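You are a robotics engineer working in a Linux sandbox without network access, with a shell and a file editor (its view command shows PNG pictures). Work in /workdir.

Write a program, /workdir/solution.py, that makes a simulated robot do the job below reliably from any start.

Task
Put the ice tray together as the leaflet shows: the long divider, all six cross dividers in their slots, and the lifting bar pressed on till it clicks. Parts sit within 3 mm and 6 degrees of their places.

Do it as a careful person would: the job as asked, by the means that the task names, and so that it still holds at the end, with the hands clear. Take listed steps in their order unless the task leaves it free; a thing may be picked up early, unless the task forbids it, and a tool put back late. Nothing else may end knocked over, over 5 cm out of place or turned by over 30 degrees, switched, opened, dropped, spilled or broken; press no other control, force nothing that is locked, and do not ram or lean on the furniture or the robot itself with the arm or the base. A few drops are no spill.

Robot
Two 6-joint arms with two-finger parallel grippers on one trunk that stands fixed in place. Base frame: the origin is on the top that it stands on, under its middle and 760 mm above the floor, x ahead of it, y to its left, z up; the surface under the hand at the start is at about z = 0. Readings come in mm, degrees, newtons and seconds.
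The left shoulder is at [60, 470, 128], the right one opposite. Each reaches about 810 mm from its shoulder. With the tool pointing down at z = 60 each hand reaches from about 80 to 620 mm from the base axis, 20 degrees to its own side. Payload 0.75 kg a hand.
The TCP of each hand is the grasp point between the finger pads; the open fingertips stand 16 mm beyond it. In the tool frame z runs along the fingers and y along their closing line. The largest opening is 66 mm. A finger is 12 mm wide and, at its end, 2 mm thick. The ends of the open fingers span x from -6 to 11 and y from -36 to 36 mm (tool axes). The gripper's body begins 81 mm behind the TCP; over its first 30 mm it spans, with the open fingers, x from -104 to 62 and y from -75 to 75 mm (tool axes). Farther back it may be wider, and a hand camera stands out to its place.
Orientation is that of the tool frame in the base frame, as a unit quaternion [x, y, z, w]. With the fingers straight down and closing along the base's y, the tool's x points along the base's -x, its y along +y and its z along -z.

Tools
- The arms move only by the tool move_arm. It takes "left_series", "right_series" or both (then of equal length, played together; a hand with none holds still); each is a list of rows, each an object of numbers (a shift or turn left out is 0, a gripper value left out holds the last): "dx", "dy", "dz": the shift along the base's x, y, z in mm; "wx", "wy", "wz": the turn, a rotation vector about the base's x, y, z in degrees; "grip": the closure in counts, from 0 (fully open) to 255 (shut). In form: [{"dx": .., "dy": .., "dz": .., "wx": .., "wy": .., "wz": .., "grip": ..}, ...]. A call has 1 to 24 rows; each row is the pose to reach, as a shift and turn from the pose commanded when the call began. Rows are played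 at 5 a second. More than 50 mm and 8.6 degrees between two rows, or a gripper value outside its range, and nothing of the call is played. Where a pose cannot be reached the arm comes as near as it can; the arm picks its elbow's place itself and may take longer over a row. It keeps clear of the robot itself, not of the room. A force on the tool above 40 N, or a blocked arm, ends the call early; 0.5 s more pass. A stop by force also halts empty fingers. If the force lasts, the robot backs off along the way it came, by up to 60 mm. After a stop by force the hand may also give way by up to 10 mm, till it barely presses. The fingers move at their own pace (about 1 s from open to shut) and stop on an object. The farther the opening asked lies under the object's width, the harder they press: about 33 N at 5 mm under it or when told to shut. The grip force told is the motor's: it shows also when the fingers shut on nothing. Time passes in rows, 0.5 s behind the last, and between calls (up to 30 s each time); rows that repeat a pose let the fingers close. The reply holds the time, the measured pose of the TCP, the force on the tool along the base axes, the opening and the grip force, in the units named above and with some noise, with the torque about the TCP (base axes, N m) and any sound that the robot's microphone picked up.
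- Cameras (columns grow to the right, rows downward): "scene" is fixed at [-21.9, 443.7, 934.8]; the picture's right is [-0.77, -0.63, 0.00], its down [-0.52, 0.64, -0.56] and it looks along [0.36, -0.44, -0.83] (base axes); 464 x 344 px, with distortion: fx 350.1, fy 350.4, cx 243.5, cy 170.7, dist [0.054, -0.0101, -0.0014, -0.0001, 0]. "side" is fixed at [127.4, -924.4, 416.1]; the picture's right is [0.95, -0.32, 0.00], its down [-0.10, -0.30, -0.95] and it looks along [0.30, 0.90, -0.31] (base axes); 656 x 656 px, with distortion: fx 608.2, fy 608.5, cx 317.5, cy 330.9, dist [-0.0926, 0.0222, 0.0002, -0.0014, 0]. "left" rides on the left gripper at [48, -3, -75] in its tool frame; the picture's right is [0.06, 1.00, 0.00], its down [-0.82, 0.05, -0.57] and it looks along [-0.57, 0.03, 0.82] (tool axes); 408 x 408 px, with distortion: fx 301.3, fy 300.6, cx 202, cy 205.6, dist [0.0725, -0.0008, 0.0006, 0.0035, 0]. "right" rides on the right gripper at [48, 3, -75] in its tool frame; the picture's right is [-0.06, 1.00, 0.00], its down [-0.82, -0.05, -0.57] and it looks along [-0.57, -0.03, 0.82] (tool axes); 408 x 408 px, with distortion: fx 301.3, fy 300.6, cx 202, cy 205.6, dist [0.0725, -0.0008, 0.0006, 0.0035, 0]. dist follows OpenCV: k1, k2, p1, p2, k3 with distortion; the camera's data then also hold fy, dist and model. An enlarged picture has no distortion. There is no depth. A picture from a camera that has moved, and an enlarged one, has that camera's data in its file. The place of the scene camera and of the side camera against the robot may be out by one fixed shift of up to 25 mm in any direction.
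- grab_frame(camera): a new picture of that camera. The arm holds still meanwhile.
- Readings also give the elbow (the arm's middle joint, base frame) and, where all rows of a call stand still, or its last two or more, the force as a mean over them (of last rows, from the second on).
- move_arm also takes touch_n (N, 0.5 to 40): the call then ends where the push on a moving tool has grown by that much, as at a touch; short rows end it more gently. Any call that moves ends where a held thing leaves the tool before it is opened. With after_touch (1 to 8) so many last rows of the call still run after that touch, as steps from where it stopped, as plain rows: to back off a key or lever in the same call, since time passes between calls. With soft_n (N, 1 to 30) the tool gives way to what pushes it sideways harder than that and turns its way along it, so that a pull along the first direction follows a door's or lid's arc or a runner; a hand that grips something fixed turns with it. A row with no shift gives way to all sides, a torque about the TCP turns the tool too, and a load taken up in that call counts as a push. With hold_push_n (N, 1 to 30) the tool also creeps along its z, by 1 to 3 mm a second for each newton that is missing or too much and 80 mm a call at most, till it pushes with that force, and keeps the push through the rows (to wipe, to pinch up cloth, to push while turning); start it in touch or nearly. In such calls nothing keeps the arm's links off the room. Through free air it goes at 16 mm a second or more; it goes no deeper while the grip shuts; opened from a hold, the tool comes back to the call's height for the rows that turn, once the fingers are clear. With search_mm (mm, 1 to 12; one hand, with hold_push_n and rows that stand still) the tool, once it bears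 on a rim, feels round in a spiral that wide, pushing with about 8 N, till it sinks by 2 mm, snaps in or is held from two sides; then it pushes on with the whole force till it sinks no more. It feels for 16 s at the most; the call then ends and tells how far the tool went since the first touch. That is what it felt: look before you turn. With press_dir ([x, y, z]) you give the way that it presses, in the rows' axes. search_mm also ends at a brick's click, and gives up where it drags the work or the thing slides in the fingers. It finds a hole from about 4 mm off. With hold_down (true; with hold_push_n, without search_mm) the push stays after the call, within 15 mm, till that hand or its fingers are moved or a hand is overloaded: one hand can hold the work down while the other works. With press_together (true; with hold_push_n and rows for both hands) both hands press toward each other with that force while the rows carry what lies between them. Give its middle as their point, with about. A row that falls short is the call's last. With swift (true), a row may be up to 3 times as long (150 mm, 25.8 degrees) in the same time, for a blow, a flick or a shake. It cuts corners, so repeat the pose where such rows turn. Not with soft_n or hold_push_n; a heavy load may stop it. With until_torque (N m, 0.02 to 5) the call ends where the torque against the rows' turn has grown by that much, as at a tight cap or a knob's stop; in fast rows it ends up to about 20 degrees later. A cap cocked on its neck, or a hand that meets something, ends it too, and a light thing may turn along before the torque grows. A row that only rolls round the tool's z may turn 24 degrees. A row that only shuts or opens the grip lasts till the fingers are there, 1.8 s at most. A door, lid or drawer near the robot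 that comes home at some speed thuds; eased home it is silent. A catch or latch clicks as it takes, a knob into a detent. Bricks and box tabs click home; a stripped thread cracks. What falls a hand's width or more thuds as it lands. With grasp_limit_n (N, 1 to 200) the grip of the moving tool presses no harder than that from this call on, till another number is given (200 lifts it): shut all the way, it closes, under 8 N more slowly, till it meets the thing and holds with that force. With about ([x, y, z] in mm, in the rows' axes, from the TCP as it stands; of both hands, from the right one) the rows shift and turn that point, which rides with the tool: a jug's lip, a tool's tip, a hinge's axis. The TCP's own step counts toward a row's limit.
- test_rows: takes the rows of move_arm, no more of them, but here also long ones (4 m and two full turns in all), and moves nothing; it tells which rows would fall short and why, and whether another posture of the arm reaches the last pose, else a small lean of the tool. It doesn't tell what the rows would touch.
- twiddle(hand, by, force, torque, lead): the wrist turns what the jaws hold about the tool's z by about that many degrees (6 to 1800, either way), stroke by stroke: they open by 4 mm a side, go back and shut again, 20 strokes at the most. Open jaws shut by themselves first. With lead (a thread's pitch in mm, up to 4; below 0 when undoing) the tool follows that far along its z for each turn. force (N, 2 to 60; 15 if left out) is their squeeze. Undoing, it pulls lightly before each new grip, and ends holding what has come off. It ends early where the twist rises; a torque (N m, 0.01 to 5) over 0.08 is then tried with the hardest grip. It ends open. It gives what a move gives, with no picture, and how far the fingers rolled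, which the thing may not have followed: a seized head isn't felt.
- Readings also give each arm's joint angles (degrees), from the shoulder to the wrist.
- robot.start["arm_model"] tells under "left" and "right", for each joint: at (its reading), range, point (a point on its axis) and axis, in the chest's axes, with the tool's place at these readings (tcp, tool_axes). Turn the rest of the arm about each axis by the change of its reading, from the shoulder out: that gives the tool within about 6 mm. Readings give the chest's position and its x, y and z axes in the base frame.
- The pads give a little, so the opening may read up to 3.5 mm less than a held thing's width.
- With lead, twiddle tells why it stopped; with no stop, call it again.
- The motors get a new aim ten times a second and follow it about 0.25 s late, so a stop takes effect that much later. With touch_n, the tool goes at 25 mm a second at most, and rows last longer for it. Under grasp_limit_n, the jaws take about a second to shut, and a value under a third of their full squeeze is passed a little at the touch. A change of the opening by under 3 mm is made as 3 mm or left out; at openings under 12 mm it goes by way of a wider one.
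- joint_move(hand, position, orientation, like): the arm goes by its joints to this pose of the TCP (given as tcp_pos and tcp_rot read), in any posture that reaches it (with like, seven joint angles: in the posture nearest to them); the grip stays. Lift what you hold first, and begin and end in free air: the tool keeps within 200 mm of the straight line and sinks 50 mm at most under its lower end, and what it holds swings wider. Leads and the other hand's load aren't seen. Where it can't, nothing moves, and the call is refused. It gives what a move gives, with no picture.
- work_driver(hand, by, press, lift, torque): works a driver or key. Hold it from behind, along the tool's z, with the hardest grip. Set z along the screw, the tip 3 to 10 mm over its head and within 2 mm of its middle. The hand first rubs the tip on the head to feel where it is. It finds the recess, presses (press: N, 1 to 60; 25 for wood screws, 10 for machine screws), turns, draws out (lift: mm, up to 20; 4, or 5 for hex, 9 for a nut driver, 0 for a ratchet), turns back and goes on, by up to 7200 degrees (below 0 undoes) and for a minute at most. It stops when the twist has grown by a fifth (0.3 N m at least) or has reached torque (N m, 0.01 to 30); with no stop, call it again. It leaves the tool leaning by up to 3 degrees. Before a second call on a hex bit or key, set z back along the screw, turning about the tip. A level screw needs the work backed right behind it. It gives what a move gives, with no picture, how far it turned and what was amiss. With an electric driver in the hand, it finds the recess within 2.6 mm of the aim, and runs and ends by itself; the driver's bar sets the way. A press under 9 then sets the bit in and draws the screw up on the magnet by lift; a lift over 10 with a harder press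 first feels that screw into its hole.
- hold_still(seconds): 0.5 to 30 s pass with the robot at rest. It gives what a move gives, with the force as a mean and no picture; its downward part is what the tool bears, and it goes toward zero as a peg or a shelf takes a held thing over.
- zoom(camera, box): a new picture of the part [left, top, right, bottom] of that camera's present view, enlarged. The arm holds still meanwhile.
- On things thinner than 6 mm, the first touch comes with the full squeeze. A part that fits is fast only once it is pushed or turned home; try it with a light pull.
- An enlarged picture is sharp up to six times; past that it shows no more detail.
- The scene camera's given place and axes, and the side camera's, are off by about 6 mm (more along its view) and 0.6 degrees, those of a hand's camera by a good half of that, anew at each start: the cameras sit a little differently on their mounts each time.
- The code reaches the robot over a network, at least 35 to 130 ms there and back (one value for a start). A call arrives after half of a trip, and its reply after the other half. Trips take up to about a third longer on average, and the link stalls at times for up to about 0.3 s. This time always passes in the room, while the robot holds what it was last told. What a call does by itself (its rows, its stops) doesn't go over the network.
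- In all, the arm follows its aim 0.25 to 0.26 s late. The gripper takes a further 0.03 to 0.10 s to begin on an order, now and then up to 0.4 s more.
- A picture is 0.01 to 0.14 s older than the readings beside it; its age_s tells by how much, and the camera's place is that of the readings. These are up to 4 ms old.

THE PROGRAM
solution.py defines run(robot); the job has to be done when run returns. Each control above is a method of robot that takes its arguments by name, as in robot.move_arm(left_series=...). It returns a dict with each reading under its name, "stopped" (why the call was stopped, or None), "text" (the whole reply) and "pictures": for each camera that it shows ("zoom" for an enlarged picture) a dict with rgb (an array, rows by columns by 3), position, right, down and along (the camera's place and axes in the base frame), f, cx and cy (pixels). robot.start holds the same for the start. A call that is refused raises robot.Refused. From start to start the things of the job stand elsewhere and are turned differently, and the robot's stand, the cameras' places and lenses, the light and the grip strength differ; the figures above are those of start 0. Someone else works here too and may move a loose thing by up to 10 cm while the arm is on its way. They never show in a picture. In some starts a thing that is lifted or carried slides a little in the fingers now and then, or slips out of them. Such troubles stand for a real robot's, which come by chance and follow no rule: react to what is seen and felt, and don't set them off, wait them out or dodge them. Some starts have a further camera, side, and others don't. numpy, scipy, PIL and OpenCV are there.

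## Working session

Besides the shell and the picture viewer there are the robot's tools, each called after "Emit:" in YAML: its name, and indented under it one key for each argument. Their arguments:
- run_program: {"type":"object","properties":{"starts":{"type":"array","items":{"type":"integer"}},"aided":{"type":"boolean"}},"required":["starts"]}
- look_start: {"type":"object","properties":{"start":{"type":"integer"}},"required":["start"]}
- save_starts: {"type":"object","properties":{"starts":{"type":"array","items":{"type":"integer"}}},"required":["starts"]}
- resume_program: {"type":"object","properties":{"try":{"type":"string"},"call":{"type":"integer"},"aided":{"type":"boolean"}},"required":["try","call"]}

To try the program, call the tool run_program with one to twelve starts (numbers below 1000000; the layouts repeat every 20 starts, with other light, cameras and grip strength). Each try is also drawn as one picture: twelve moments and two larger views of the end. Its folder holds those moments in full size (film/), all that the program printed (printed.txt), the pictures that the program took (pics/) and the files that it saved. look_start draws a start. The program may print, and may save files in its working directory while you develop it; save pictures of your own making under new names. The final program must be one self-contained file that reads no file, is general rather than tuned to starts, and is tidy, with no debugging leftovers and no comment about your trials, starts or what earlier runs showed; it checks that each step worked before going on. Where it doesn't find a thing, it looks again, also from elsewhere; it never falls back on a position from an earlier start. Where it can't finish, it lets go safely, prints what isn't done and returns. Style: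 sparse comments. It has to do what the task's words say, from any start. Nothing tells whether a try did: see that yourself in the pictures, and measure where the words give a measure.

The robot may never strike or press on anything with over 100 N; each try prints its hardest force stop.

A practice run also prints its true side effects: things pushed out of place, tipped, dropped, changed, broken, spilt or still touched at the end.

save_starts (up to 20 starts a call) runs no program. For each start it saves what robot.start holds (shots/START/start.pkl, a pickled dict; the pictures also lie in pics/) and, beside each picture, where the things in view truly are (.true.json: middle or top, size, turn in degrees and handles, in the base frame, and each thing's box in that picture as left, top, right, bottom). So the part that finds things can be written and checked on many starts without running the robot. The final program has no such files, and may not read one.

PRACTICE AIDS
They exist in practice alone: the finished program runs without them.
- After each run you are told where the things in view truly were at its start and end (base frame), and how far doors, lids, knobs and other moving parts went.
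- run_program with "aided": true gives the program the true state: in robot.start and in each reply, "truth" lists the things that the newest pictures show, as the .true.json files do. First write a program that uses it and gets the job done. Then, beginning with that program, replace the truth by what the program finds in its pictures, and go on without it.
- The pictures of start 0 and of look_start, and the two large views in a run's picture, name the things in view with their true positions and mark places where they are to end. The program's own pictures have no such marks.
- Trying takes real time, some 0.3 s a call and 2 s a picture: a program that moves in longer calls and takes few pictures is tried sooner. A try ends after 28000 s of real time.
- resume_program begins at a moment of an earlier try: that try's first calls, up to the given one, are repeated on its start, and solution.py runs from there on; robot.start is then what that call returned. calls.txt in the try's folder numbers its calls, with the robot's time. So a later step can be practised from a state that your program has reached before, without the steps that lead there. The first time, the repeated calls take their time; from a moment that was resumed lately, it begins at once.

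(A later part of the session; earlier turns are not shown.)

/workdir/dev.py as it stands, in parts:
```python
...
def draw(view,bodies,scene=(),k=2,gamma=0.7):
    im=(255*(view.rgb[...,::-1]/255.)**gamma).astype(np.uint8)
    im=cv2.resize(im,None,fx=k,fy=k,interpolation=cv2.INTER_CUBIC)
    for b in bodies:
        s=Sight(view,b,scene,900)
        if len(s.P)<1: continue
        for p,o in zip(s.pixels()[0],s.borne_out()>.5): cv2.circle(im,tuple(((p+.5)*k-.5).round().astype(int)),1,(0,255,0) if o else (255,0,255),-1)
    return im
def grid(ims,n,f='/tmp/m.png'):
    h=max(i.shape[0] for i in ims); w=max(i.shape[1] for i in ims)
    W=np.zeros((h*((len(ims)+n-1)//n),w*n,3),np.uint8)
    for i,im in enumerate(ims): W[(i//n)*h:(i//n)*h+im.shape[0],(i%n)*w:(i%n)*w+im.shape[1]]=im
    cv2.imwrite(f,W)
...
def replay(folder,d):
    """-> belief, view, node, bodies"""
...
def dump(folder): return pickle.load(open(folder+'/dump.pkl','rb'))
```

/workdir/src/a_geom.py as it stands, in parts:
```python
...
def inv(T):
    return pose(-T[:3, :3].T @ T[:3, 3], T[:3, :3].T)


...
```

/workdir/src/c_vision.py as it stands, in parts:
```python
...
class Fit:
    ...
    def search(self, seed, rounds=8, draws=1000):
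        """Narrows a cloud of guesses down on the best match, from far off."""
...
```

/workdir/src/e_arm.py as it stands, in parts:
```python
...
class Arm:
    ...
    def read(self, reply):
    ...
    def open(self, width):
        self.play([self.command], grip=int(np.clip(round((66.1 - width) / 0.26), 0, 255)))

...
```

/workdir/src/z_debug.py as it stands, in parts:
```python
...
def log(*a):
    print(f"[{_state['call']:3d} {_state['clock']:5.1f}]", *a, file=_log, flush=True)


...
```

View /tmp/a.png

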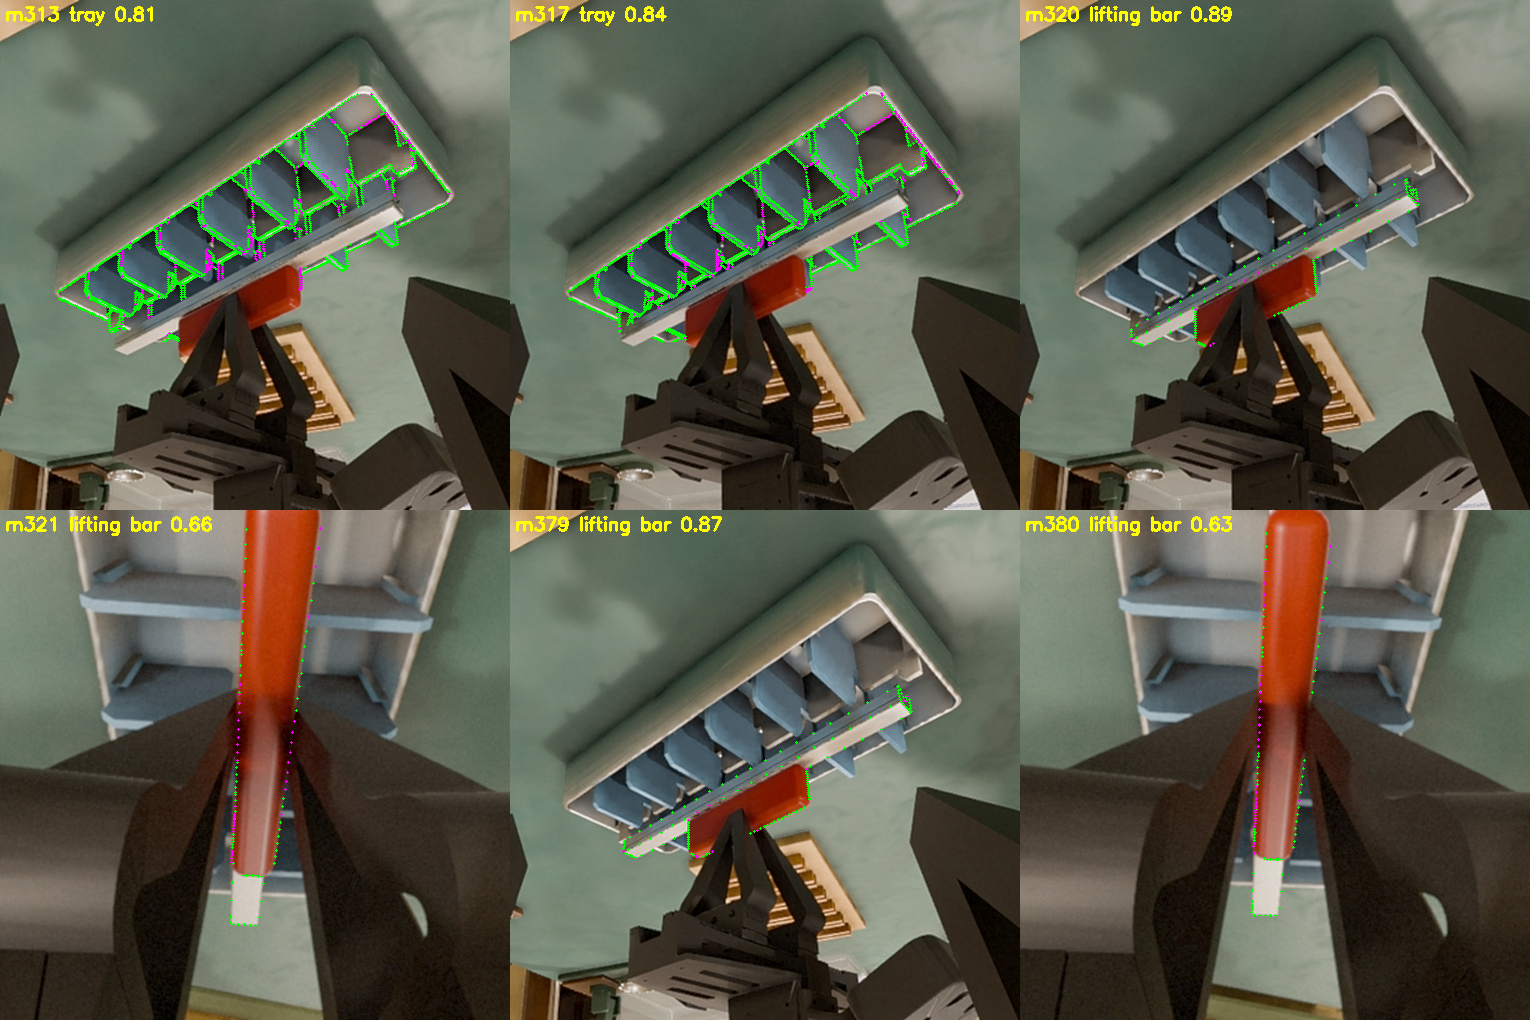

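View /tmp/m.png

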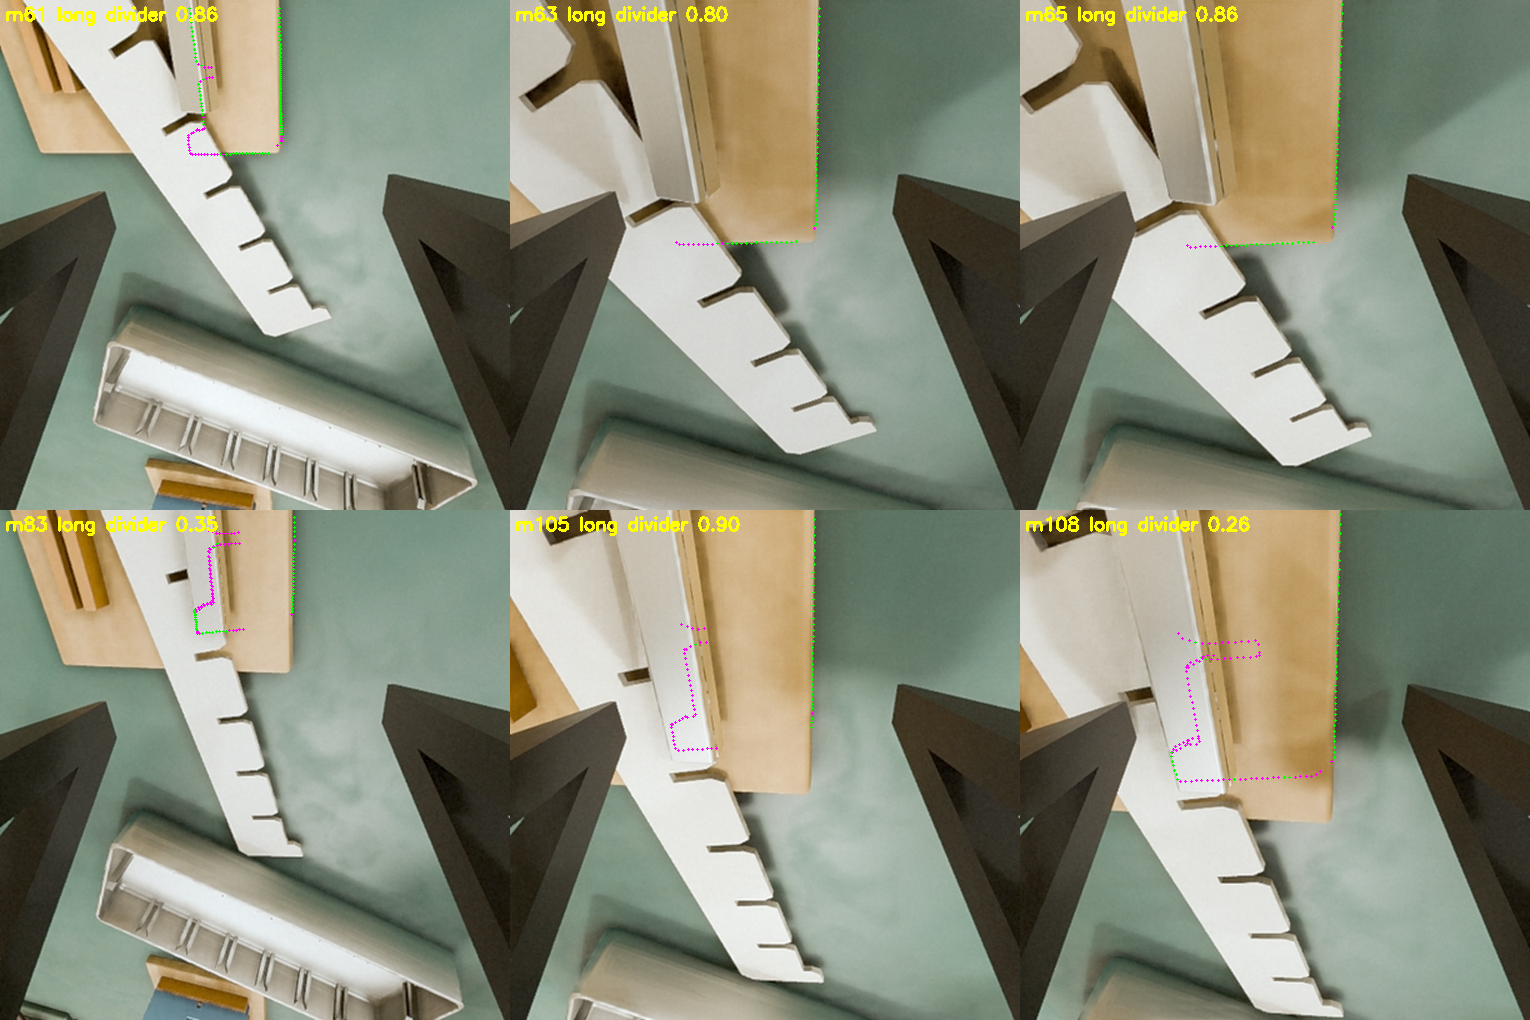

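```bash
cd /workdir && cat > /tmp/v.py <<'E'
exec(open('dev.py').read())
folder='runs/024_start57'; D={d['n']:d for d in dump(folder)}
ims=[]
for n in (315,320,379):
    d=D[n]; b,view,node,bodies=replay(folder,d)
    node.T=d['found']
    print(view.rgb.shape)
    im=draw(view,[],b.scene,k=4)
    h,w=im.shape[:2]
    ims.append(im[int(h*.22):int(h*.75),int(w*.08):int(w*.92)])
grid(ims[1:],1)
E
python3 /tmp/v.py; grep -h "error\|TROUBLE" runs/02[0-3]*/log.txt | head -0
```

```text
(408, 408, 3)
(408, 408, 3)
(408, 408, 3)
```

View /tmp/m.png

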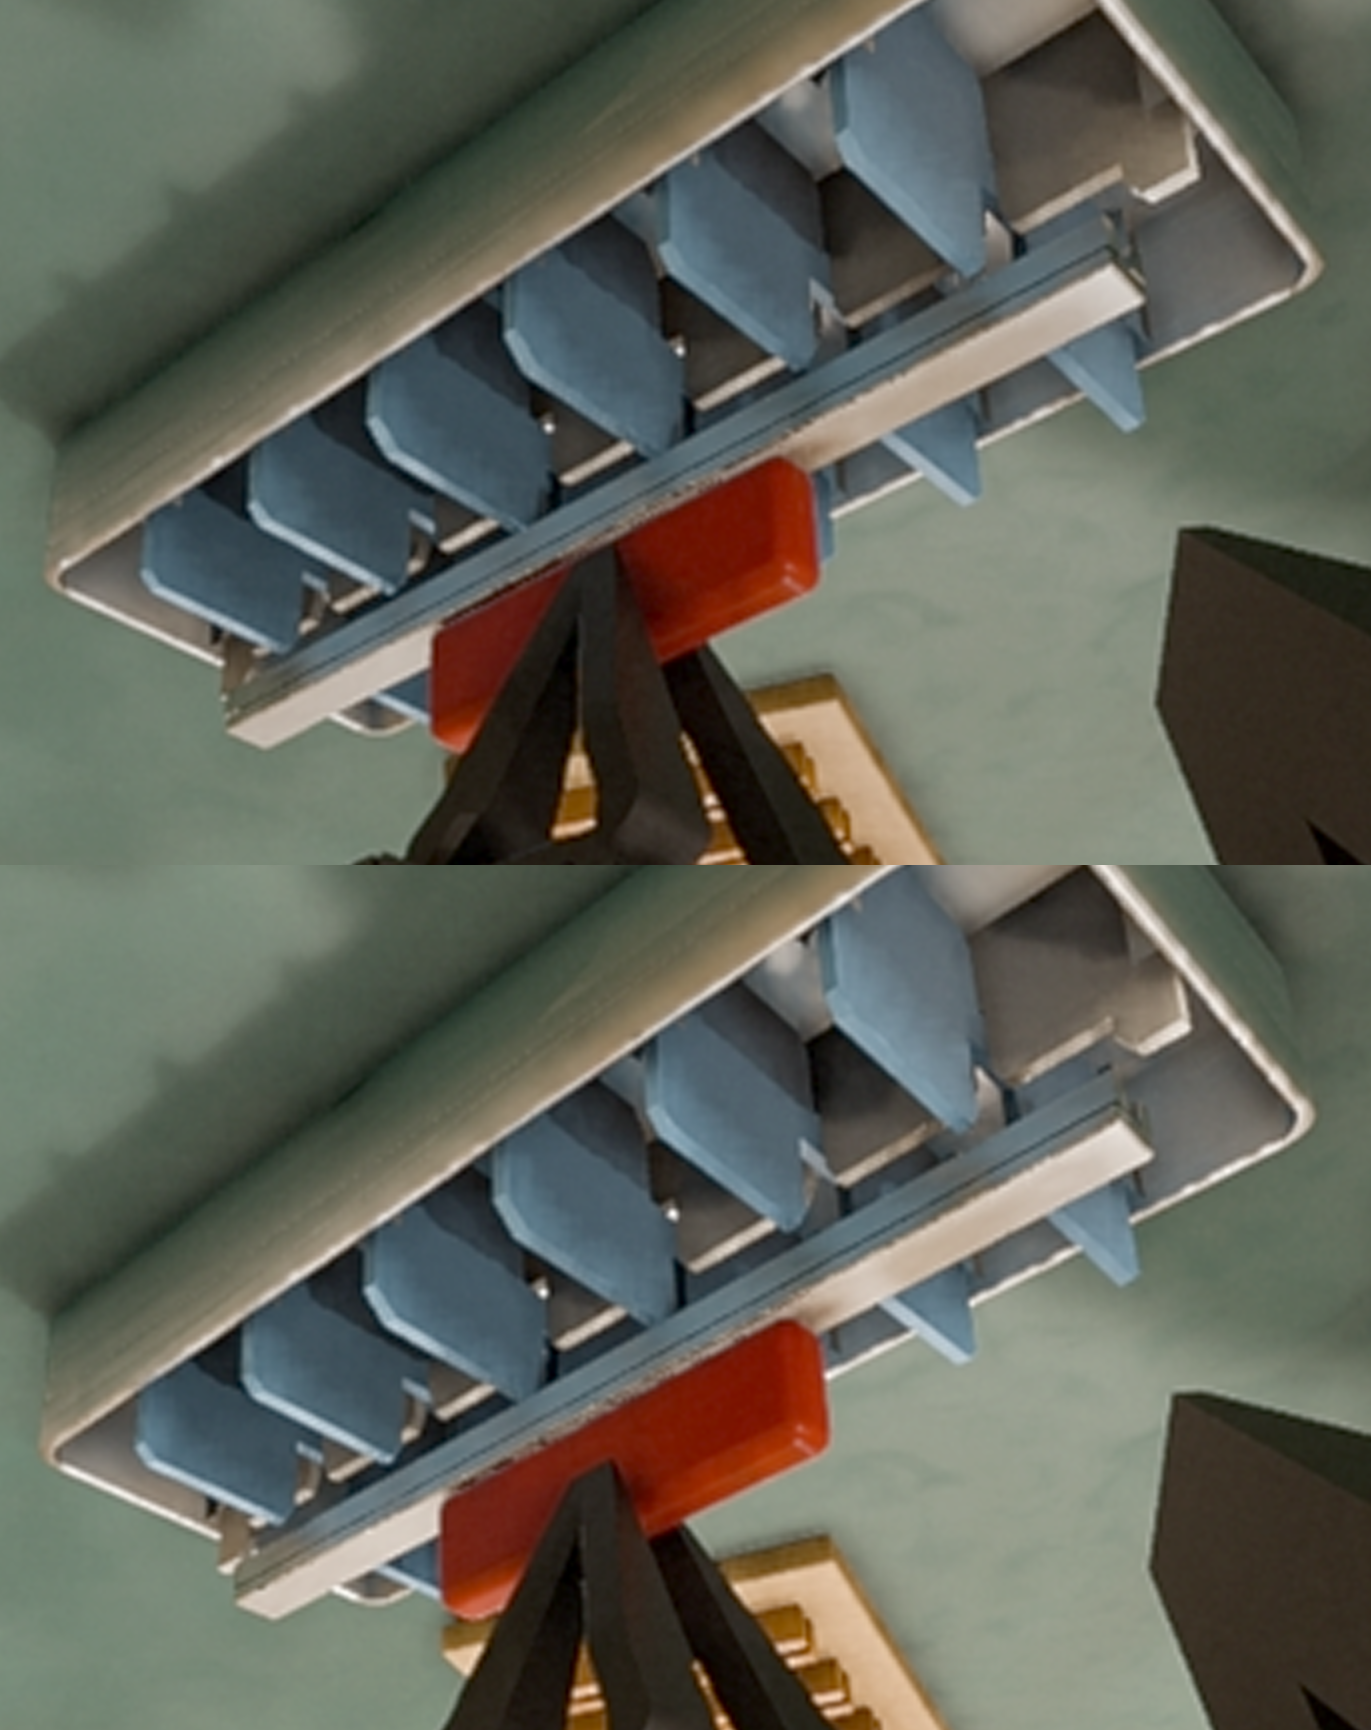

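```bash
cd /workdir && cat > /tmp/v.py <<'E'
exec(open('dev.py').read())
folder='runs/024_start57'; D={d['n']:d for d in dump(folder)}
ims=[]
for n in (378,380):
    d=D[n]; b,view,node,bodies=replay(folder,d)
    node.T=d['found']
    im=draw(view,bodies,b.scene,k=2.2)
    ims.append(im)
    print(n, inv(d['camera'])@d['found'])
grid(ims,2)
E
python3 /tmp/v.py; sed -n 1,12p runs/024_start57/log.txt | cut -c1-150; tail -6 runs/024_start57/log.txt
```

```text
378 [[  0.1  -1.    0.    1.4]
 [ -0.8  -0.    0.6 -58.1]
 [ -0.6  -0.   -0.8 162.1]
 [  0.    0.    0.    1. ]]
380 [[  0.1  -1.    0.    2.1]
 [ -0.8  -0.    0.6 -27.5]
 [ -0.6  -0.   -0.8 121.2]
 [  0.    0.    0.    1. ]]
[  0   0.0] plan {'long divider': ('drop', 0.969303237912832), 'cross divider 3': ('drop', 0.6981997874097332), 'cross divider 4': ('drop', 0.88672109
[  0   0.0] > survey
[  2   0.9] m001 L jaws     q=0.98 d=[-1.1  2.1  0.9 -0.5  0.  -0.1] s=[3.  3.  3.  0.4 0.4 0.4] t=0.2
[  4   2.1] m002 R jaws     q=0.98 d=[-1.7 -1.4  0.5  0.6 -0.1 -0.3] s=[3.  3.  3.  0.3 0.4 0.4] t=0.2
[  4   2.1] > find board 
[  7   6.5] m003 R board    q=0.49 d=[ 4.1 -2.8 -5.9 -1.7 -0.6  2.5] s=[27.1 24.1 10.7  2.6  2.8  4.5] t=0.6
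[  7   6.5] m004 R board    q=0.83 d=[-2.4  0.6 -0.5  0.6 -0.4  2.1] s=[27.1 24.1 10.7  2.6  2.8  4.5] t=0.2
[  7   6.5] > find rack 
[ 10  11.0] m005 L rack     q=0.82 d=[-3.2 -0.6  5.1 -2.6  1.1 -2.7] s=[27.4 24.6 12.1  2.6  2.8  4.5] t=0.8
[ 10  11.0] > find tray 
[ 13  16.4] m006 R tray     q=0.93 d=[-3.5  2.9  3.   0.5 -1.5  1.5] s=[ 9.6 11.6  4.5  0.4  0.8  3.5] t=0.4
[ 15  20.4] m007 L tray     q=0.89 d=[ 9.2  8.7 -1.9 -0.9 -1.1  2.7] s=[8.2 9.6 4.3 0.9 0.9 1.9] t=0.7
[674 1125.0] tray [244.5 -30.    0.4] 19.4
[674 1125.0] rack [299.9 259.   -0.2] 90.9
[674 1125.0] board [ 295.3 -312.2    0. ] -87.8
[674 1125.0] left offsets [-0.7 -0.  -0.5  1.7  1.9  2.7]
[674 1125.0] right offsets [ 0.2 -1.1  0.5  0.8  0.4 -4.9]
[674 1125.0] cpu 280.396813
```

View /tmp/m.png

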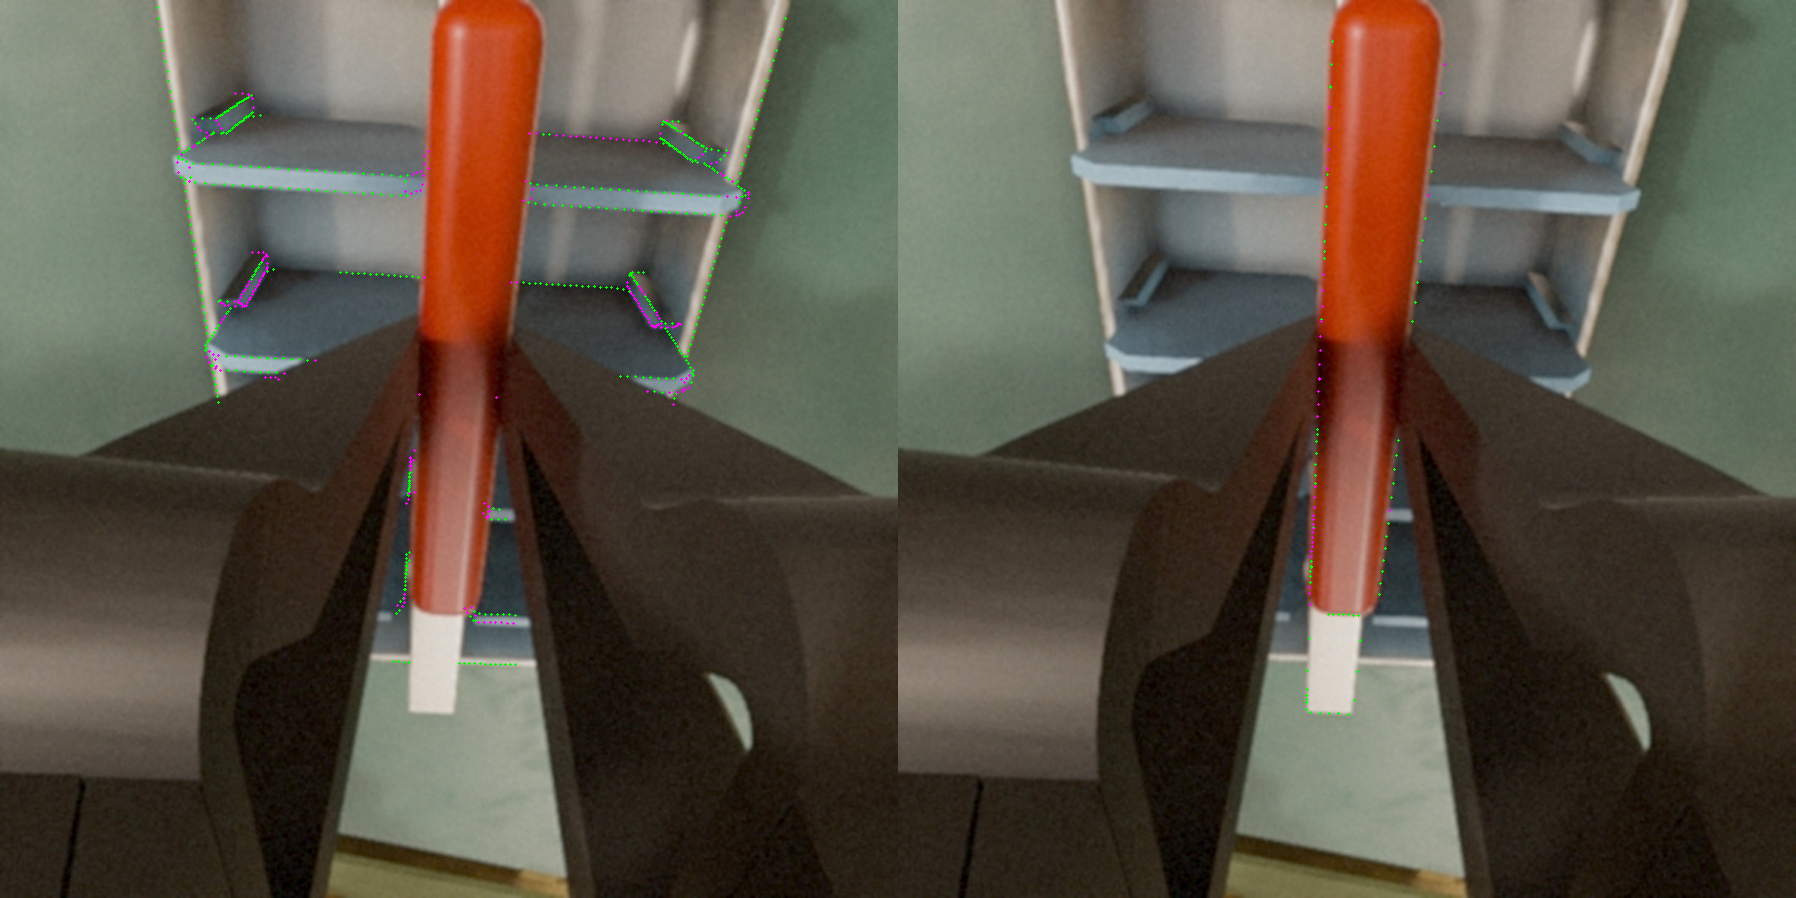

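```bash
cd /workdir && cat > /tmp/w.py <<'E'
import glob,re,numpy as np
for f in sorted(glob.glob('runs/02[1-4]*/log.txt')):
    out=[];cur=None
    for l in open(f):
        if '> insert' in l: cur=[l.split('insert')[1].strip()[:2]]; out.append(cur)
        elif '] >' in l: cur=None
        elif cur is not None and ' error ' in l:
            v=[float(x) for x in re.search(r'error \[(.*?)\]',l).group(1).split()]
            cur.append(v[2])
    s=[]
    for c in out:
        e={'lo':32,'cr':34,'li':20}[c[0]]; low=e-(8 if c[0]=='li' else 14)
        z=[v for v in c[1:] if v<e+2.5]
        if z: s.append(f"{c[0]}{z[0]-low:+.0f}")
    print(f[5:16],' '.join(s))
E
python3 /tmp/w.py
```

```text
021_start42 lo-1 cr+3 cr-2 cr-0 cr-2 cr-0 cr-3 li+0
021_start43 lo+1 cr+3 cr+1 cr-2 cr+0 cr-2 cr-1 li+3 li+4 li+5 li+4 li+4 li-0
021_start49 lo+1 cr+2 cr-2 cr-1 cr-0 cr-1 cr-1 li+4 li+4
021_start50 lo-1 cr-0 cr-1 cr-2 cr+0 cr-1 cr-2 li+0 li+1
021_start52 lo+1 cr+2 cr-1 cr+1 cr-1 cr-1 cr-1 li+0
021_start53 lo+1 cr+0 cr-2 cr+1 cr+1 cr-0 cr-1 li+2
021_start56 lo+0 cr-1 cr-1 cr-2 cr-3 cr-3 cr-2 li+1
021_start58 lo-1 cr+1 cr+4 cr-2 cr-0 cr-1 cr+0 li+1 li+1 li+3
021_start59 lo+0 cr+1 cr+5 cr-2 cr-0 cr+0 cr-2 li+2
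021_start61 lo-4 cr-2 cr+0 cr+0 cr-0 cr-2 cr-4 li+1
022_start43 lo+0 cr-1 cr-2 cr-1 cr-1 cr-1 cr-1 li+2
022_start44 lo+0 cr-3 cr-0 cr-0 cr-0 cr-1 cr-2 li-0
022_start45 lo-0 cr-2 cr+1 cr-1 cr-3 cr-1 cr-2 li-1
022_start46 lo+0 cr-1 cr-2 cr-1 cr-1 cr-1 cr-1 li+1 li-4
022_start47 lo+0 cr-2 cr-1 cr-2 cr-2 cr-1 cr-2 li+1
022_start48 lo+14 lo+2 cr+4 cr-0 cr+3 cr-2 cr-1 cr+1 li-0
022_start49 lo+0 cr+1 cr+0 cr-1 cr-0 cr-1 cr-1 li+1
022_start58 lo+1 cr-0 cr+3 cr+16 cr-2 cr-1 cr-3 li+2
023_start44 lo+1 cr-2 cr-1 cr+0 cr+2 cr-2 cr-2
023_start45 lo-0 cr+2 cr+1 cr-2 cr-1 cr-1 cr+0 li+0
023_start46 lo-1 cr-3 cr-0 cr+0 cr-1 cr-1 cr+1 li-2
023_start47 lo-1 cr+0 cr+0 cr+0 cr-0 cr+0 cr-1 li-4
024_start44 lo-0 cr+1 cr-1 cr-2 cr-1 cr-0 cr-2 li-0
024_start51 lo-3 cr-6 cr-1
024_start54 lo+0 cr+1 cr+0 cr+2 cr-0 cr+1 cr-0 li-1 li-2 li-2
024_start55 lo-0 cr-1 cr-2 cr+1 cr+2 cr-2 cr-2 li-2
024_start57 cr+2 cr-2 cr-2 cr-1 cr-3 cr-4 li+7 li+7 li+7 li+7 li+8 li+7 li+7
```

```bash
cd /workdir && cat > /tmp/v.py <<'E'
exec(open('dev.py').read())
folder='runs/024_start57'; D={d['n']:d for d in dump(folder)}
ims=[]
for n in (314,318,374,378):
    d=D[n]; b,view,node,bodies=replay(folder,d)
    node.T=d['found']
    im=draw(view,[],b.scene,k=4.5,gamma=0.6)
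    ims.append(im[:1500,700:1150])
grid(ims,4)
E
python3 /tmp/v.py
```

```text
(no output)
```

View /tmp/m.png

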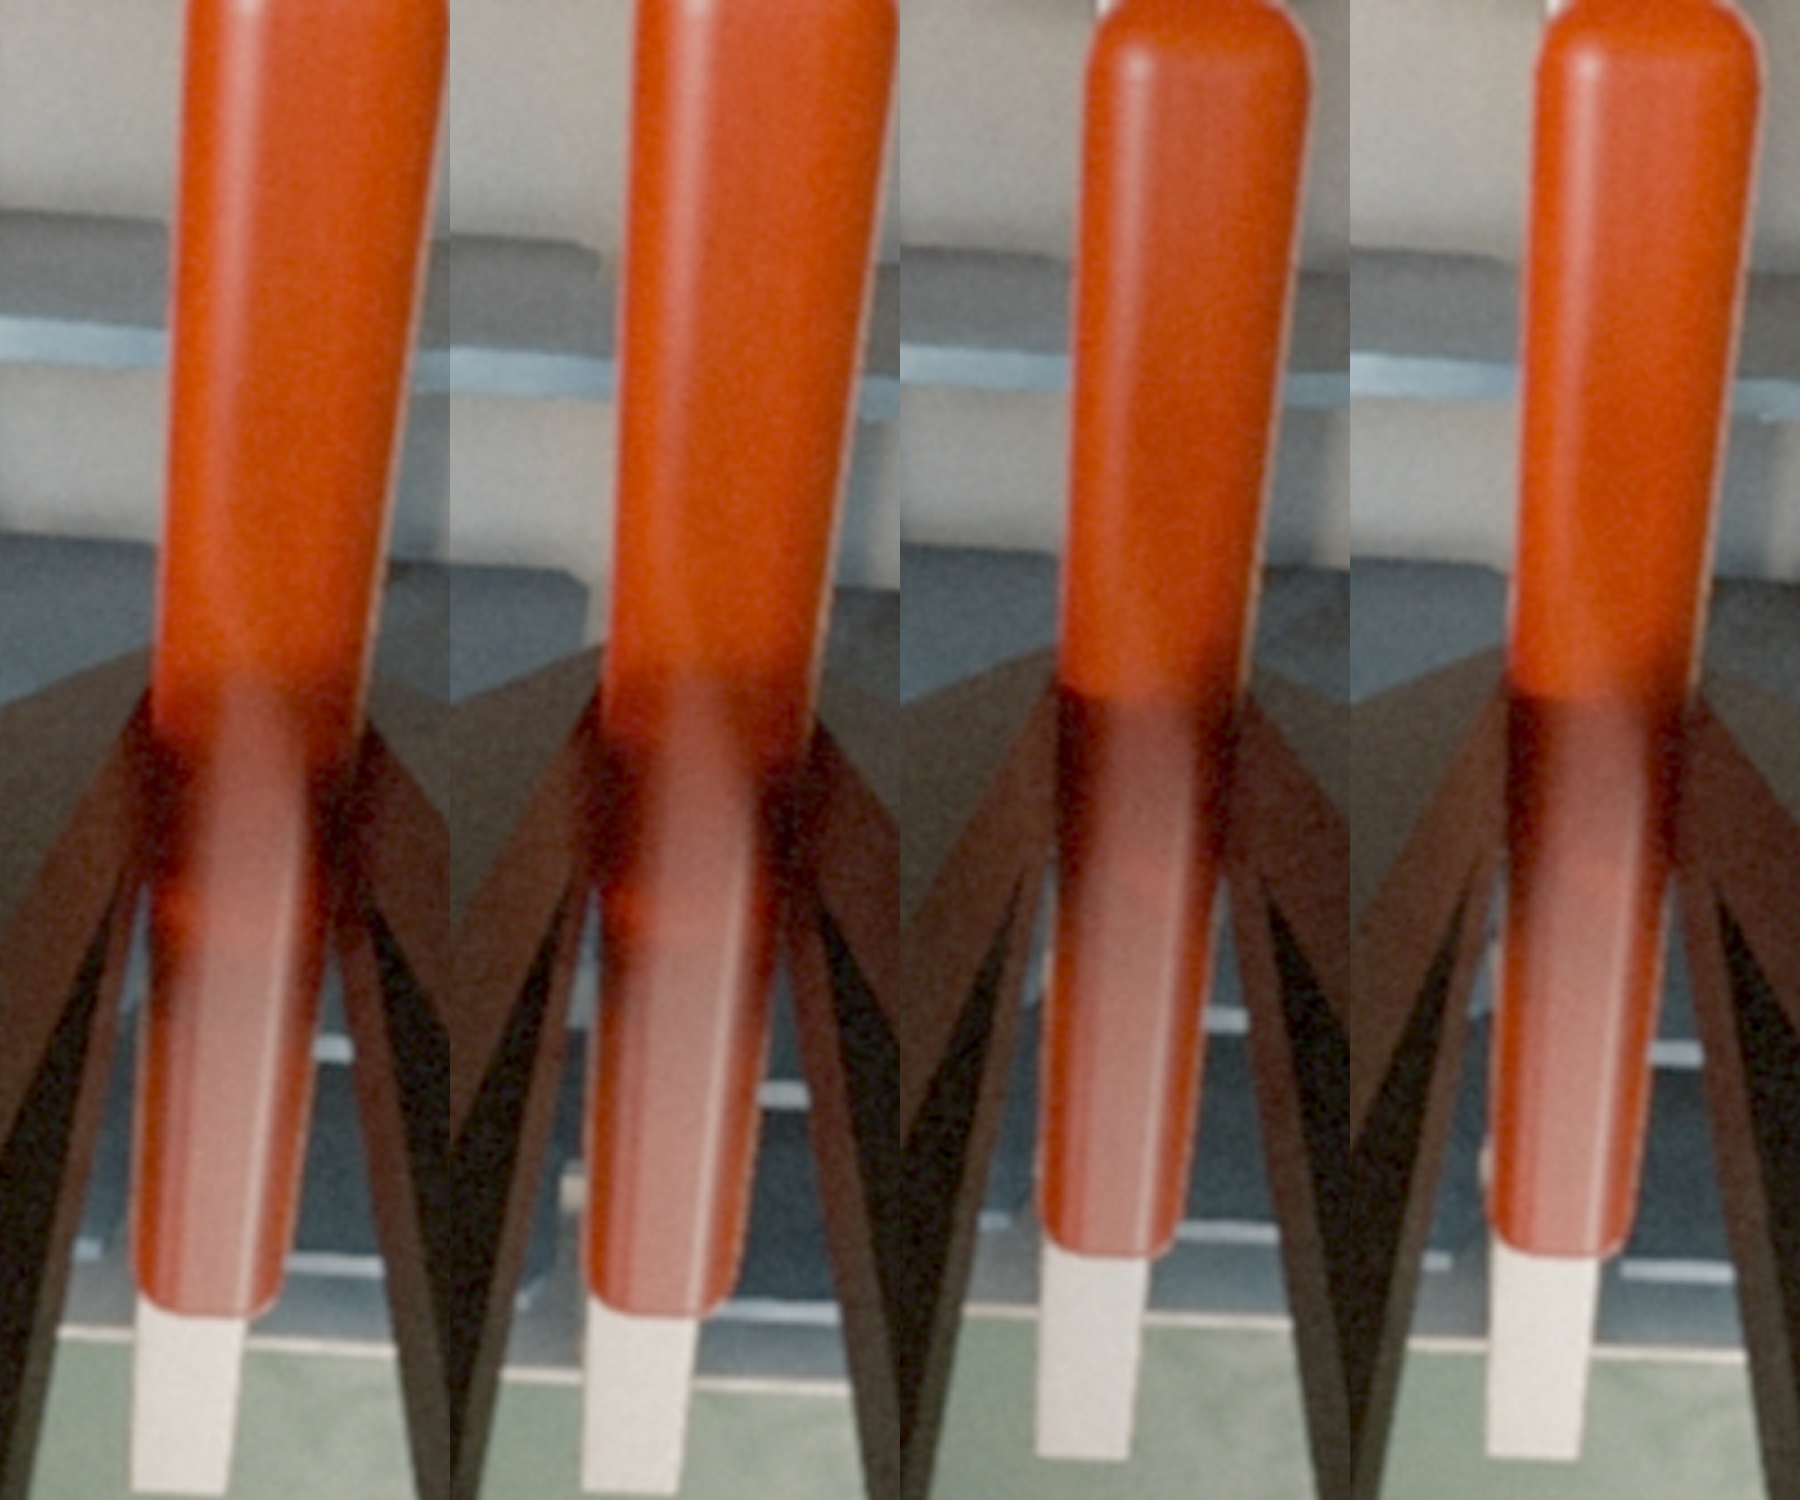

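```bash
cd /workdir/runs/024_start57 && cut -c1-150 log.txt | sed 's/np.float64//g; s/array//g' | awk '/INJECT drop/{c++} c==2 || c==3' | grep -v "at grasp\|withdraw\|> find\|> recover\| tray  \| rack  " | awk '/pick cross divider 5/{exit} {print}' | head -130
```

```text
[165 248.5] INJECT drop at [241.   54.5 137.1]
[166 253.4] STOPPED move_arm injected drop
[166 253.4] TROUBLE the left arm was stopped (injected drop)
[174 265.9] > locate cross divider 3
[183 284.6] m096 F cross di q=0.55 d=[-1.8  7.9 11.1  0.8  0.2 -4.9] s=[ 6.  7.  7. 10.  8.  3.] t=1.0
[183 284.6] m097 F cross di q=0.24 d=[  2.4   5.3  -7.7 -35.6  -4.1  -3.4] s=[ 6.  7.  7. 10.  8.  3.] t=1.1
[183 284.6] m098 F cross di q=0.42 d=[-2.8 16.8 11.1 33.1  4.2 -2.7] s=[ 6.  7.  7. 10.  8.  3.] t=0.9
[183 284.6] m099 F cross di q=0.46 d=[ 2.1  8.4  1.8 37.4 -4.9  3.3] s=[ 6.  7.  7. 10.  8.  3.] t=0.9
[183 284.6] m100 F cross di q=0.29 d=[-0.7 -4.8 21.6 -8.1  4.6 -0.8] s=[ 6.  7.  7. 10.  8.  3.] t=1.2
[183 284.6] inspect [(0.55), (0.24), (0.42), (0.46), (0.29)] (([165.7, 149. ,  -0.2]), ([ 
[188 302.2] m103 F cross di q=0.54 d=[-0.   0.8 11.1  0.6 -1.4 18.7] s=[ 6.  7.  7. 10.  8.  3.] t=1.0
[188 302.2] m104 F cross di q=0.17 d=[ 1.6 -0.4 -1.5 -9.5 -1.8 10.3] s=[ 6.  7.  7. 10.  8.  3.] t=1.1
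[188 302.2] m105 F cross di q=0.41 d=[  1.2  10.7  13.7  59.2 -13.   14.9] s=[ 6.  7.  7. 10.  8.  3.] t=1.2
[188 302.2] m106 F cross di q=0.28 d=[-1.9 16.3 10.9 44.3 11.8 -9.7] s=[ 6.  7.  7. 10.  8.  3.] t=1.2
[188 302.2] m107 F cross di q=0.24 d=[  5.7   1.7  20.7  -1.4 -15.8  -8.8] s=[ 6.  7.  7. 10.  8.  3.] t=1.4
[188 302.2] inspect [(0.54), (0.17), (0.41), (0.28), (0.24)] (([165.2, 151.6,  -0.1]), ([ 
[188 302.2] > pick cross divider 3
[188 302.2] grasp ('left', 0, ([-16. ,   0. ,  41.7]), 28.4, ([  71.,    9.,  116.,   -1.,   52., -163.])) ('left', 0, ([16. , -0. , 41
[192 317.2] m109 L cross di q=0.74 d=[-0.3  2.4  7.2  0.4  0.7 -1. ] s=[2.6 2.6 2.2 3.  1.5 1.1] t=0.4
[194 320.3] m111 L cross di q=0.80 d=[-1.8 -0.9  0.4  0.2  1.2 -0.1] s=[0.8 0.5 1.  0.2 0.7 0.2] t=0.4
[196 322.0] m113 L cross di q=0.75 d=[-0.3  1.4 -0.1  1.7  0.2 -0.1] s=[0.6 0.3 0.6 0.1 0.4 0.1] t=0.3
[202 329.4] gap 2.2 3.0 33.1
[205 332.2] m114 L cross di q=0.69 d=[ 1.6  1.  -1.   0.8 -2.  -0. ] s=[2.2 0.4 3.1 0.4 1.9 0.4] t=0.4
[205 332.2] in hand [ 1.3  0.7  0.5  0.7 -1.9 -0. ]
[205 332.2] > insert cross divider 3
[211 341.6] m117 R cross di q=0.64 d=[ 2.2 -2.   1.5 -0.3  0.2 -0.2] s=[1.7 0.6 2.7 0.2 1.7 0.3] t=0.4
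[211 341.6] m118 L cross di q=0.77 d=[-1.3 -0.6 -1.9 -0.8  0.3  0.3] s=[0.7 0.2 0.6 0.1 0.3 0.1] t=0.3
[211 341.6] error [ 1.3  0.1 51.4  0.4  0.1  0.7] [ 1.   0.4 -0.8  0.1 -1.4  0.2]
[218 349.5] m121 R cross di q=0.67 d=[ 1.  -0.6  1.1 -0.4 -0.2 -0.3] s=[1.7 0.4 2.6 0.2 1.6 0.2] t=0.4
[218 349.5] m122 L cross di q=0.81 d=[-0.5 -0.3 -0.8 -0.2  0.3  0.2] s=[0.5 0.2 0.5 0.1 0.2 0.1] t=0.3
[218 349.5] error [-1.   0.9 38.8 -0.1  0.2 -0.1] [ 0.9  0.3 -0.9 -0.2 -1.4  0.2]
[221 352.9] m125 R cross di q=0.65 d=[ 1.4 -0.7  1.2  0.1 -0.3 -0.3] s=[1.6 0.4 2.6 0.2 1.6 0.2] t=0.5
[221 352.9] m126 L cross di q=0.82 d=[-0.5 -0.2 -0.7 -0.1  0.3  0.1] s=[0.5 0.2 0.5 0.1 0.2 0.1] t=0.3
[221 352.9] error [ 0.  -0.3 40.2 -0.1 -0.1  0.3] [ 1.   0.2 -0.8 -0.2 -1.4  0.2]
[225 362.1] m129 R cross di q=0.65 d=[-0.3  0.4 -0.3  0.2 -0.6 -0. ] s=[1.7 0.4 2.6 0.2 1.6 0.2] t=0.4
[225 362.1] m130 L cross di q=0.80 d=[ 0.7 -0.1 -0.3  0.  -0.   0.1] s=[0.6 0.2 0.6 0.1 0.3 0.1] t=0.3
[225 362.1] error [-0.9  0.  17.8  0.1 -0.5  0. ] [ 1.3  0.2 -0.8 -0.2 -1.9  0.2]
[228 366.4] m133 R cross di q=0.67 d=[-2.1  0.5  0.4 -0.   1.8 -0.2] s=[1.7 0.4 2.6 0.2 1.6 0.2] t=0.4
[228 366.4] m134 L cross di q=0.82 d=[ 0.4 -0.  -0.2  0.2 -0.5  0.2] s=[0.6 0.2 0.6 0.1 0.3 0.1] t=0.3
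[228 366.4] error [-1.5  0.  -0.5  0.3  1.3  0.1] [-0.1  0.2  0.  -0.1 -0.5  0.2]
[228 366.4] > release cross divider 3
[233 372.5] m136 R cross di q=0.75 d=[ 0.4  0.4 -1.8 -0.6 -1.1 -0.6] s=[0.6 0.5 2.  1.  1.  0.3] t=0.3
[233 372.5] m138 L cross di q=0.83 d=[-0.3 -0.2  1.9  0.9  0.2  0.4] s=[0.5 0.4 0.6 0.4 0.2 0.2] t=0.2
[233 372.5] seated (True, ([ 0.4,  0.3, -1.1,  0.2, -0.8, -0.1]))
[233 372.5] > pick cross divider 4
[233 372.5] grasp ('left', 0, ([-16. ,   0. ,  41.7]), 13.4, ([  37.,    3.,  123.,   -2.,   52., -146.])) ('left', 0, ([16. , -0. , 41
[236 380.3] m140 L cross di q=0.75 d=[-0.4  0.1  1.8  0.2 -0.  -0. ] s=[1.5 0.3 0.5 1.5 0.2 0.3] t=0.3
[242 387.9] m142 L cross di q=0.74 d=[-0.4  0.4  0.8  0.6  0.1 -0.2] s=[0.3 0.2 0.4 0.2 0.1 0.2] t=0.2
[244 389.9] m144 L cross di q=0.74 d=[-0.4  1.4  0.4  1.7  0.3 -0. ] s=[0.3 0.2 0.3 0.1 0.1 0.1] t=0.2
[249 396.8] gap 2.2 3.0 33.3
[252 399.7] m145 L cross di q=0.89 d=[ 0.8 -0.6 -0.8 -0.9 -0.5  0.1] s=[2.2 0.4 3.1 0.4 1.9 0.4] t=0.2
[252 399.7] in hand [ 0.9 -0.4  0.7 -0.8 -0.3  0.1]
[252 399.7] > insert cross divider 4
[252 399.7] INJECT drop at [257.8   6.6 135. ]
[253 405.8] STOPPED move_arm injected drop
[253 405.8] TROUBLE the left arm was stopped (injected drop)
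[261 418.4] > locate cross divider 4
[268 432.9] m151 F cross di q=0.08 d=[ 0.3 -0.8 -0.6 -2.7 -0.2 -1.1] s=[4.  0.7 4.  3.  5.  1. ] t=0.7
[268 432.9] m152 F cross di q=0.06 d=[-0.  -3.4 -2.3 -3.  -1.6  0.5] s=[4.  0.7 4.  3.  5.  1. ] t=0.8
[268 432.9] m153 F cross di q=0.08 d=[ 0.3 -2.1  6.9 -0.6  1.3 -0.4] s=[4.  0.7 4.  3.  5.  1. ] t=0.6
[268 432.9] inspect [(0.08), (0.06), (0.08)] (([258.7, -19.3,   3.6]), ([ 0.4,  0.2, 10. ]))
[272 444.4] m156 F cross di q=0.68 d=[ 0.3  8.9 10.7  0.2 -0.2 -1.5] s=[ 6.  7.  7. 10.  8.  3.] t=0.8
[272 444.4] m157 F cross di q=0.34 d=[ 1.3 14.2  4.5 -6.4 -1.5  0.4] s=[ 6.  7.  7. 10.  8.  3.] t=1.0
[272 444.4] m158 F cross di q=0.34 d=[ 0.3 -1.8  7.6 -5.3 -1.3 -2.7] s=[ 6.  7.  7. 10.  8.  3.] t=0.9
[272 444.4] m159 F cross di q=0.34 d=[ 1.7  5.2  2.1  2.3 -1.1  1.1] s=[ 6.  7.  7. 10.  8.  3.] t=1.1
[272 444.4] m160 F cross di q=0.32 d=[-0.6  2.6  9.3 22.9  1.4  0.3] s=[ 6.  7.  7. 10.  8.  3.] t=1.0
[272 444.4] inspect [(0.68), (0.34), (0.34), (0.34), (0.32)] (([194.2, 146.2,  -0.6]), ([ 
[272 444.4] > pick cross divider 4
[272 444.4] grasp ('left', 0, ([16. , -0. , 41.7]), 28.1, ([ 69.,   7., 120.,  -1.,  52.,   3.]))
[275 453.1] m162 L cross di q=0.70 d=[ 0.3  0.8  2.   0.4  0.2 -0.2] s=[2.5 2.6 2.1 3.  1.5 1.1] t=0.4
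[279 458.2] m164 L cross di q=0.63 d=[-0.2 -0.6  2.1  0.1  0.1  0.1] s=[0.6 0.5 0.8 0.2 0.5 0.2] t=0.4
[281 460.0] m166 L cross di q=0.63 d=[ 0.5  0.1  3.5 -0.1  0.1  0.1] s=[0.4 0.3 0.6 0.1 0.3 0.1] t=0.4
[286 466.5] gap 2.2 3.0 32.8
[289 469.4] m167 L cross di q=0.83 d=[-0.1 -0.1 -4.7  0.1 -2.1  0.3] s=[2.2 0.4 3.1 0.4 1.9 0.4] t=0.4
[289 469.4] in hand [ 0.2 -0.1 -2.4  0.1 -2.1  0.2]
[289 469.4] > insert cross divider 4
[293 473.8] m170 R cross di q=0.55 d=[-0.6  0.7  0.4 -0.2  1.6  0.3] s=[1.7 0.6 2.7 0.2 1.6 0.3] t=0.4
[293 473.8] m171 R cross di Wq=0.55 d=[-2.   2.1  1.7  0.6  2.3  0. ] s=[1.7 0.6 2.7 0.2 1.6 0.3] t=0.7
[293 473.8] m172 L cross di q=0.80 d=[-0.4 -0.  -1.2  0.2 -0.  -0.1] s=[0.7 0.2 0.6 0.1 0.3 0.1] t=0.2
[293 473.8] error [ 0.6 -1.2 57.1 -0.6  1.6  0.1] [-0.1 -0.1 -3.2  0.2 -0.6  0.3]
[296 478.7] m175 R cross di q=0.63 d=[-1.2  0.6  0.8 -0.2  0.2 -0.1] s=[1.7 0.4 2.6 0.2 1.6 0.2] t=0.4
[296 478.7] m176 L cross di q=0.81 d=[ 0.3 -0.  -0.9  0.2 -0.1  0. ] s=[0.5 0.2 0.5 0.1 0.2 0.1] t=0.3
[296 478.7] error [-1.3  0.4 40.   0.1  0.3 -0.3] [-0.3 -0.1 -3.4  0.2 -0.5  0.3]
[299 482.6] m179 R cross di q=0.63 d=[-1.   0.9  1.4 -0.2  0.3 -0.1] s=[1.6 0.4 2.6 0.2 1.6 0.2] t=0.4
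[299 482.6] m180 L cross di q=0.82 d=[ 0.1  0.  -1.1  0.1 -0.2 -0. ] s=[0.5 0.2 0.5 0.1 0.2 0.1] t=0.2
[299 482.6] error [ 0.4  0.3 40.   0.2 -0.1  0.1] [-0.2 -0.1 -3.4  0.2 -0.4  0.3]
[303 491.6] m183 R cross di q=0.61 d=[ 0.1 -0.9 -0.4  0.1  0.5 -0.1] s=[1.7 0.4 2.6 0.2 1.6 0.2] t=0.3
[303 491.6] m184 R cross di Wq=0.58 d=[-0.  -0.2  0.3  2.2  1.1 -0.2] s=[1.7 0.4 2.6 0.2 1.6 0.2] t=0.5
[303 491.6] m185 L cross di q=0.84 d=[-0.4  0.  -1.2 -0.   0.2  0. ] s=[0.5 0.2 0.5 0.1 0.2 0.1] t=0.2
[303 491.6] error [ 0.1 -0.1 19.   0.1  0.8  0.1] [-0.8 -0.2 -3.6  0.2  0.2  0.2]
[306 495.9] m188 R cross di q=0.66 d=[-0.2  0.6  1.3 -0.2 -0.6 -0.3] s=[1.7 0.4 2.6 0.2 1.6 0.2] t=0.2
[306 495.9] m189 L cross di q=0.80 d=[ 0.2 -0.  -0.1 -0.2 -0.2  0.1] s=[0.5 0.2 0.5 0.1 0.3 0.1] t=0.2
[306 495.9] error [ 0.9 -0.3 -0.8 -0.  -0.5  0. ] [-0.  -0.2 -3.   0.1 -0.6  0.2]
[306 495.9] > release cross divider 4
[311 501.5] m191 R cross di q=0.74 d=[-0.1  0.  -1.3  0.5  0.5 -0.3] s=[0.6 0.5 2.  1.  1.  0.3] t=0.3
[311 501.5] m193 L cross di q=0.90 d=[ 0.7  0.1  1.1 -0.2 -0.1  0.2] s=[0.5 0.4 0.6 0.5 0.2 0.2] t=0.1
[311 501.5] seated (True, ([ 0.1, -0. , -1.2,  0.3,  0.5, -0.1]))
```

```bash
cd /workdir && cat t7.py; python3 t7.py 024_start57 156; cp /tmp/m.png /tmp/a.png; python3 t6.py 024_start57 3 117 170 191
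```

```text
import sys
exec(open('dev.py').read())
folder='runs/'+sys.argv[1]; D={d['n']:d for d in dump(folder)}
ims=[]
for n in map(int,sys.argv[2:]):
    d=D[n]; b,view,node,bodies=replay(folder,d)
    node.T=d['found']
    for call,T in d['views']:
        v=zoomview(folder,call,T); im=draw(v,bodies,b.scene+[x for x in bodies if x not in b.scene],k=2)
        c=(v.project(apply(node.T,[[0,0,18]]))[0][0]*2).astype(int); c=np.clip(c,255,816-255)
        im=im[c[1]-255:c[1]+255,c[0]-255:c[0]+255].copy()
        cv2.putText(im,f"m{n} {d['name']} {d['q']:.2f}",(5,20),0,0.6,(0,255,255),2); ims.append(im)
grid(ims,3)
```

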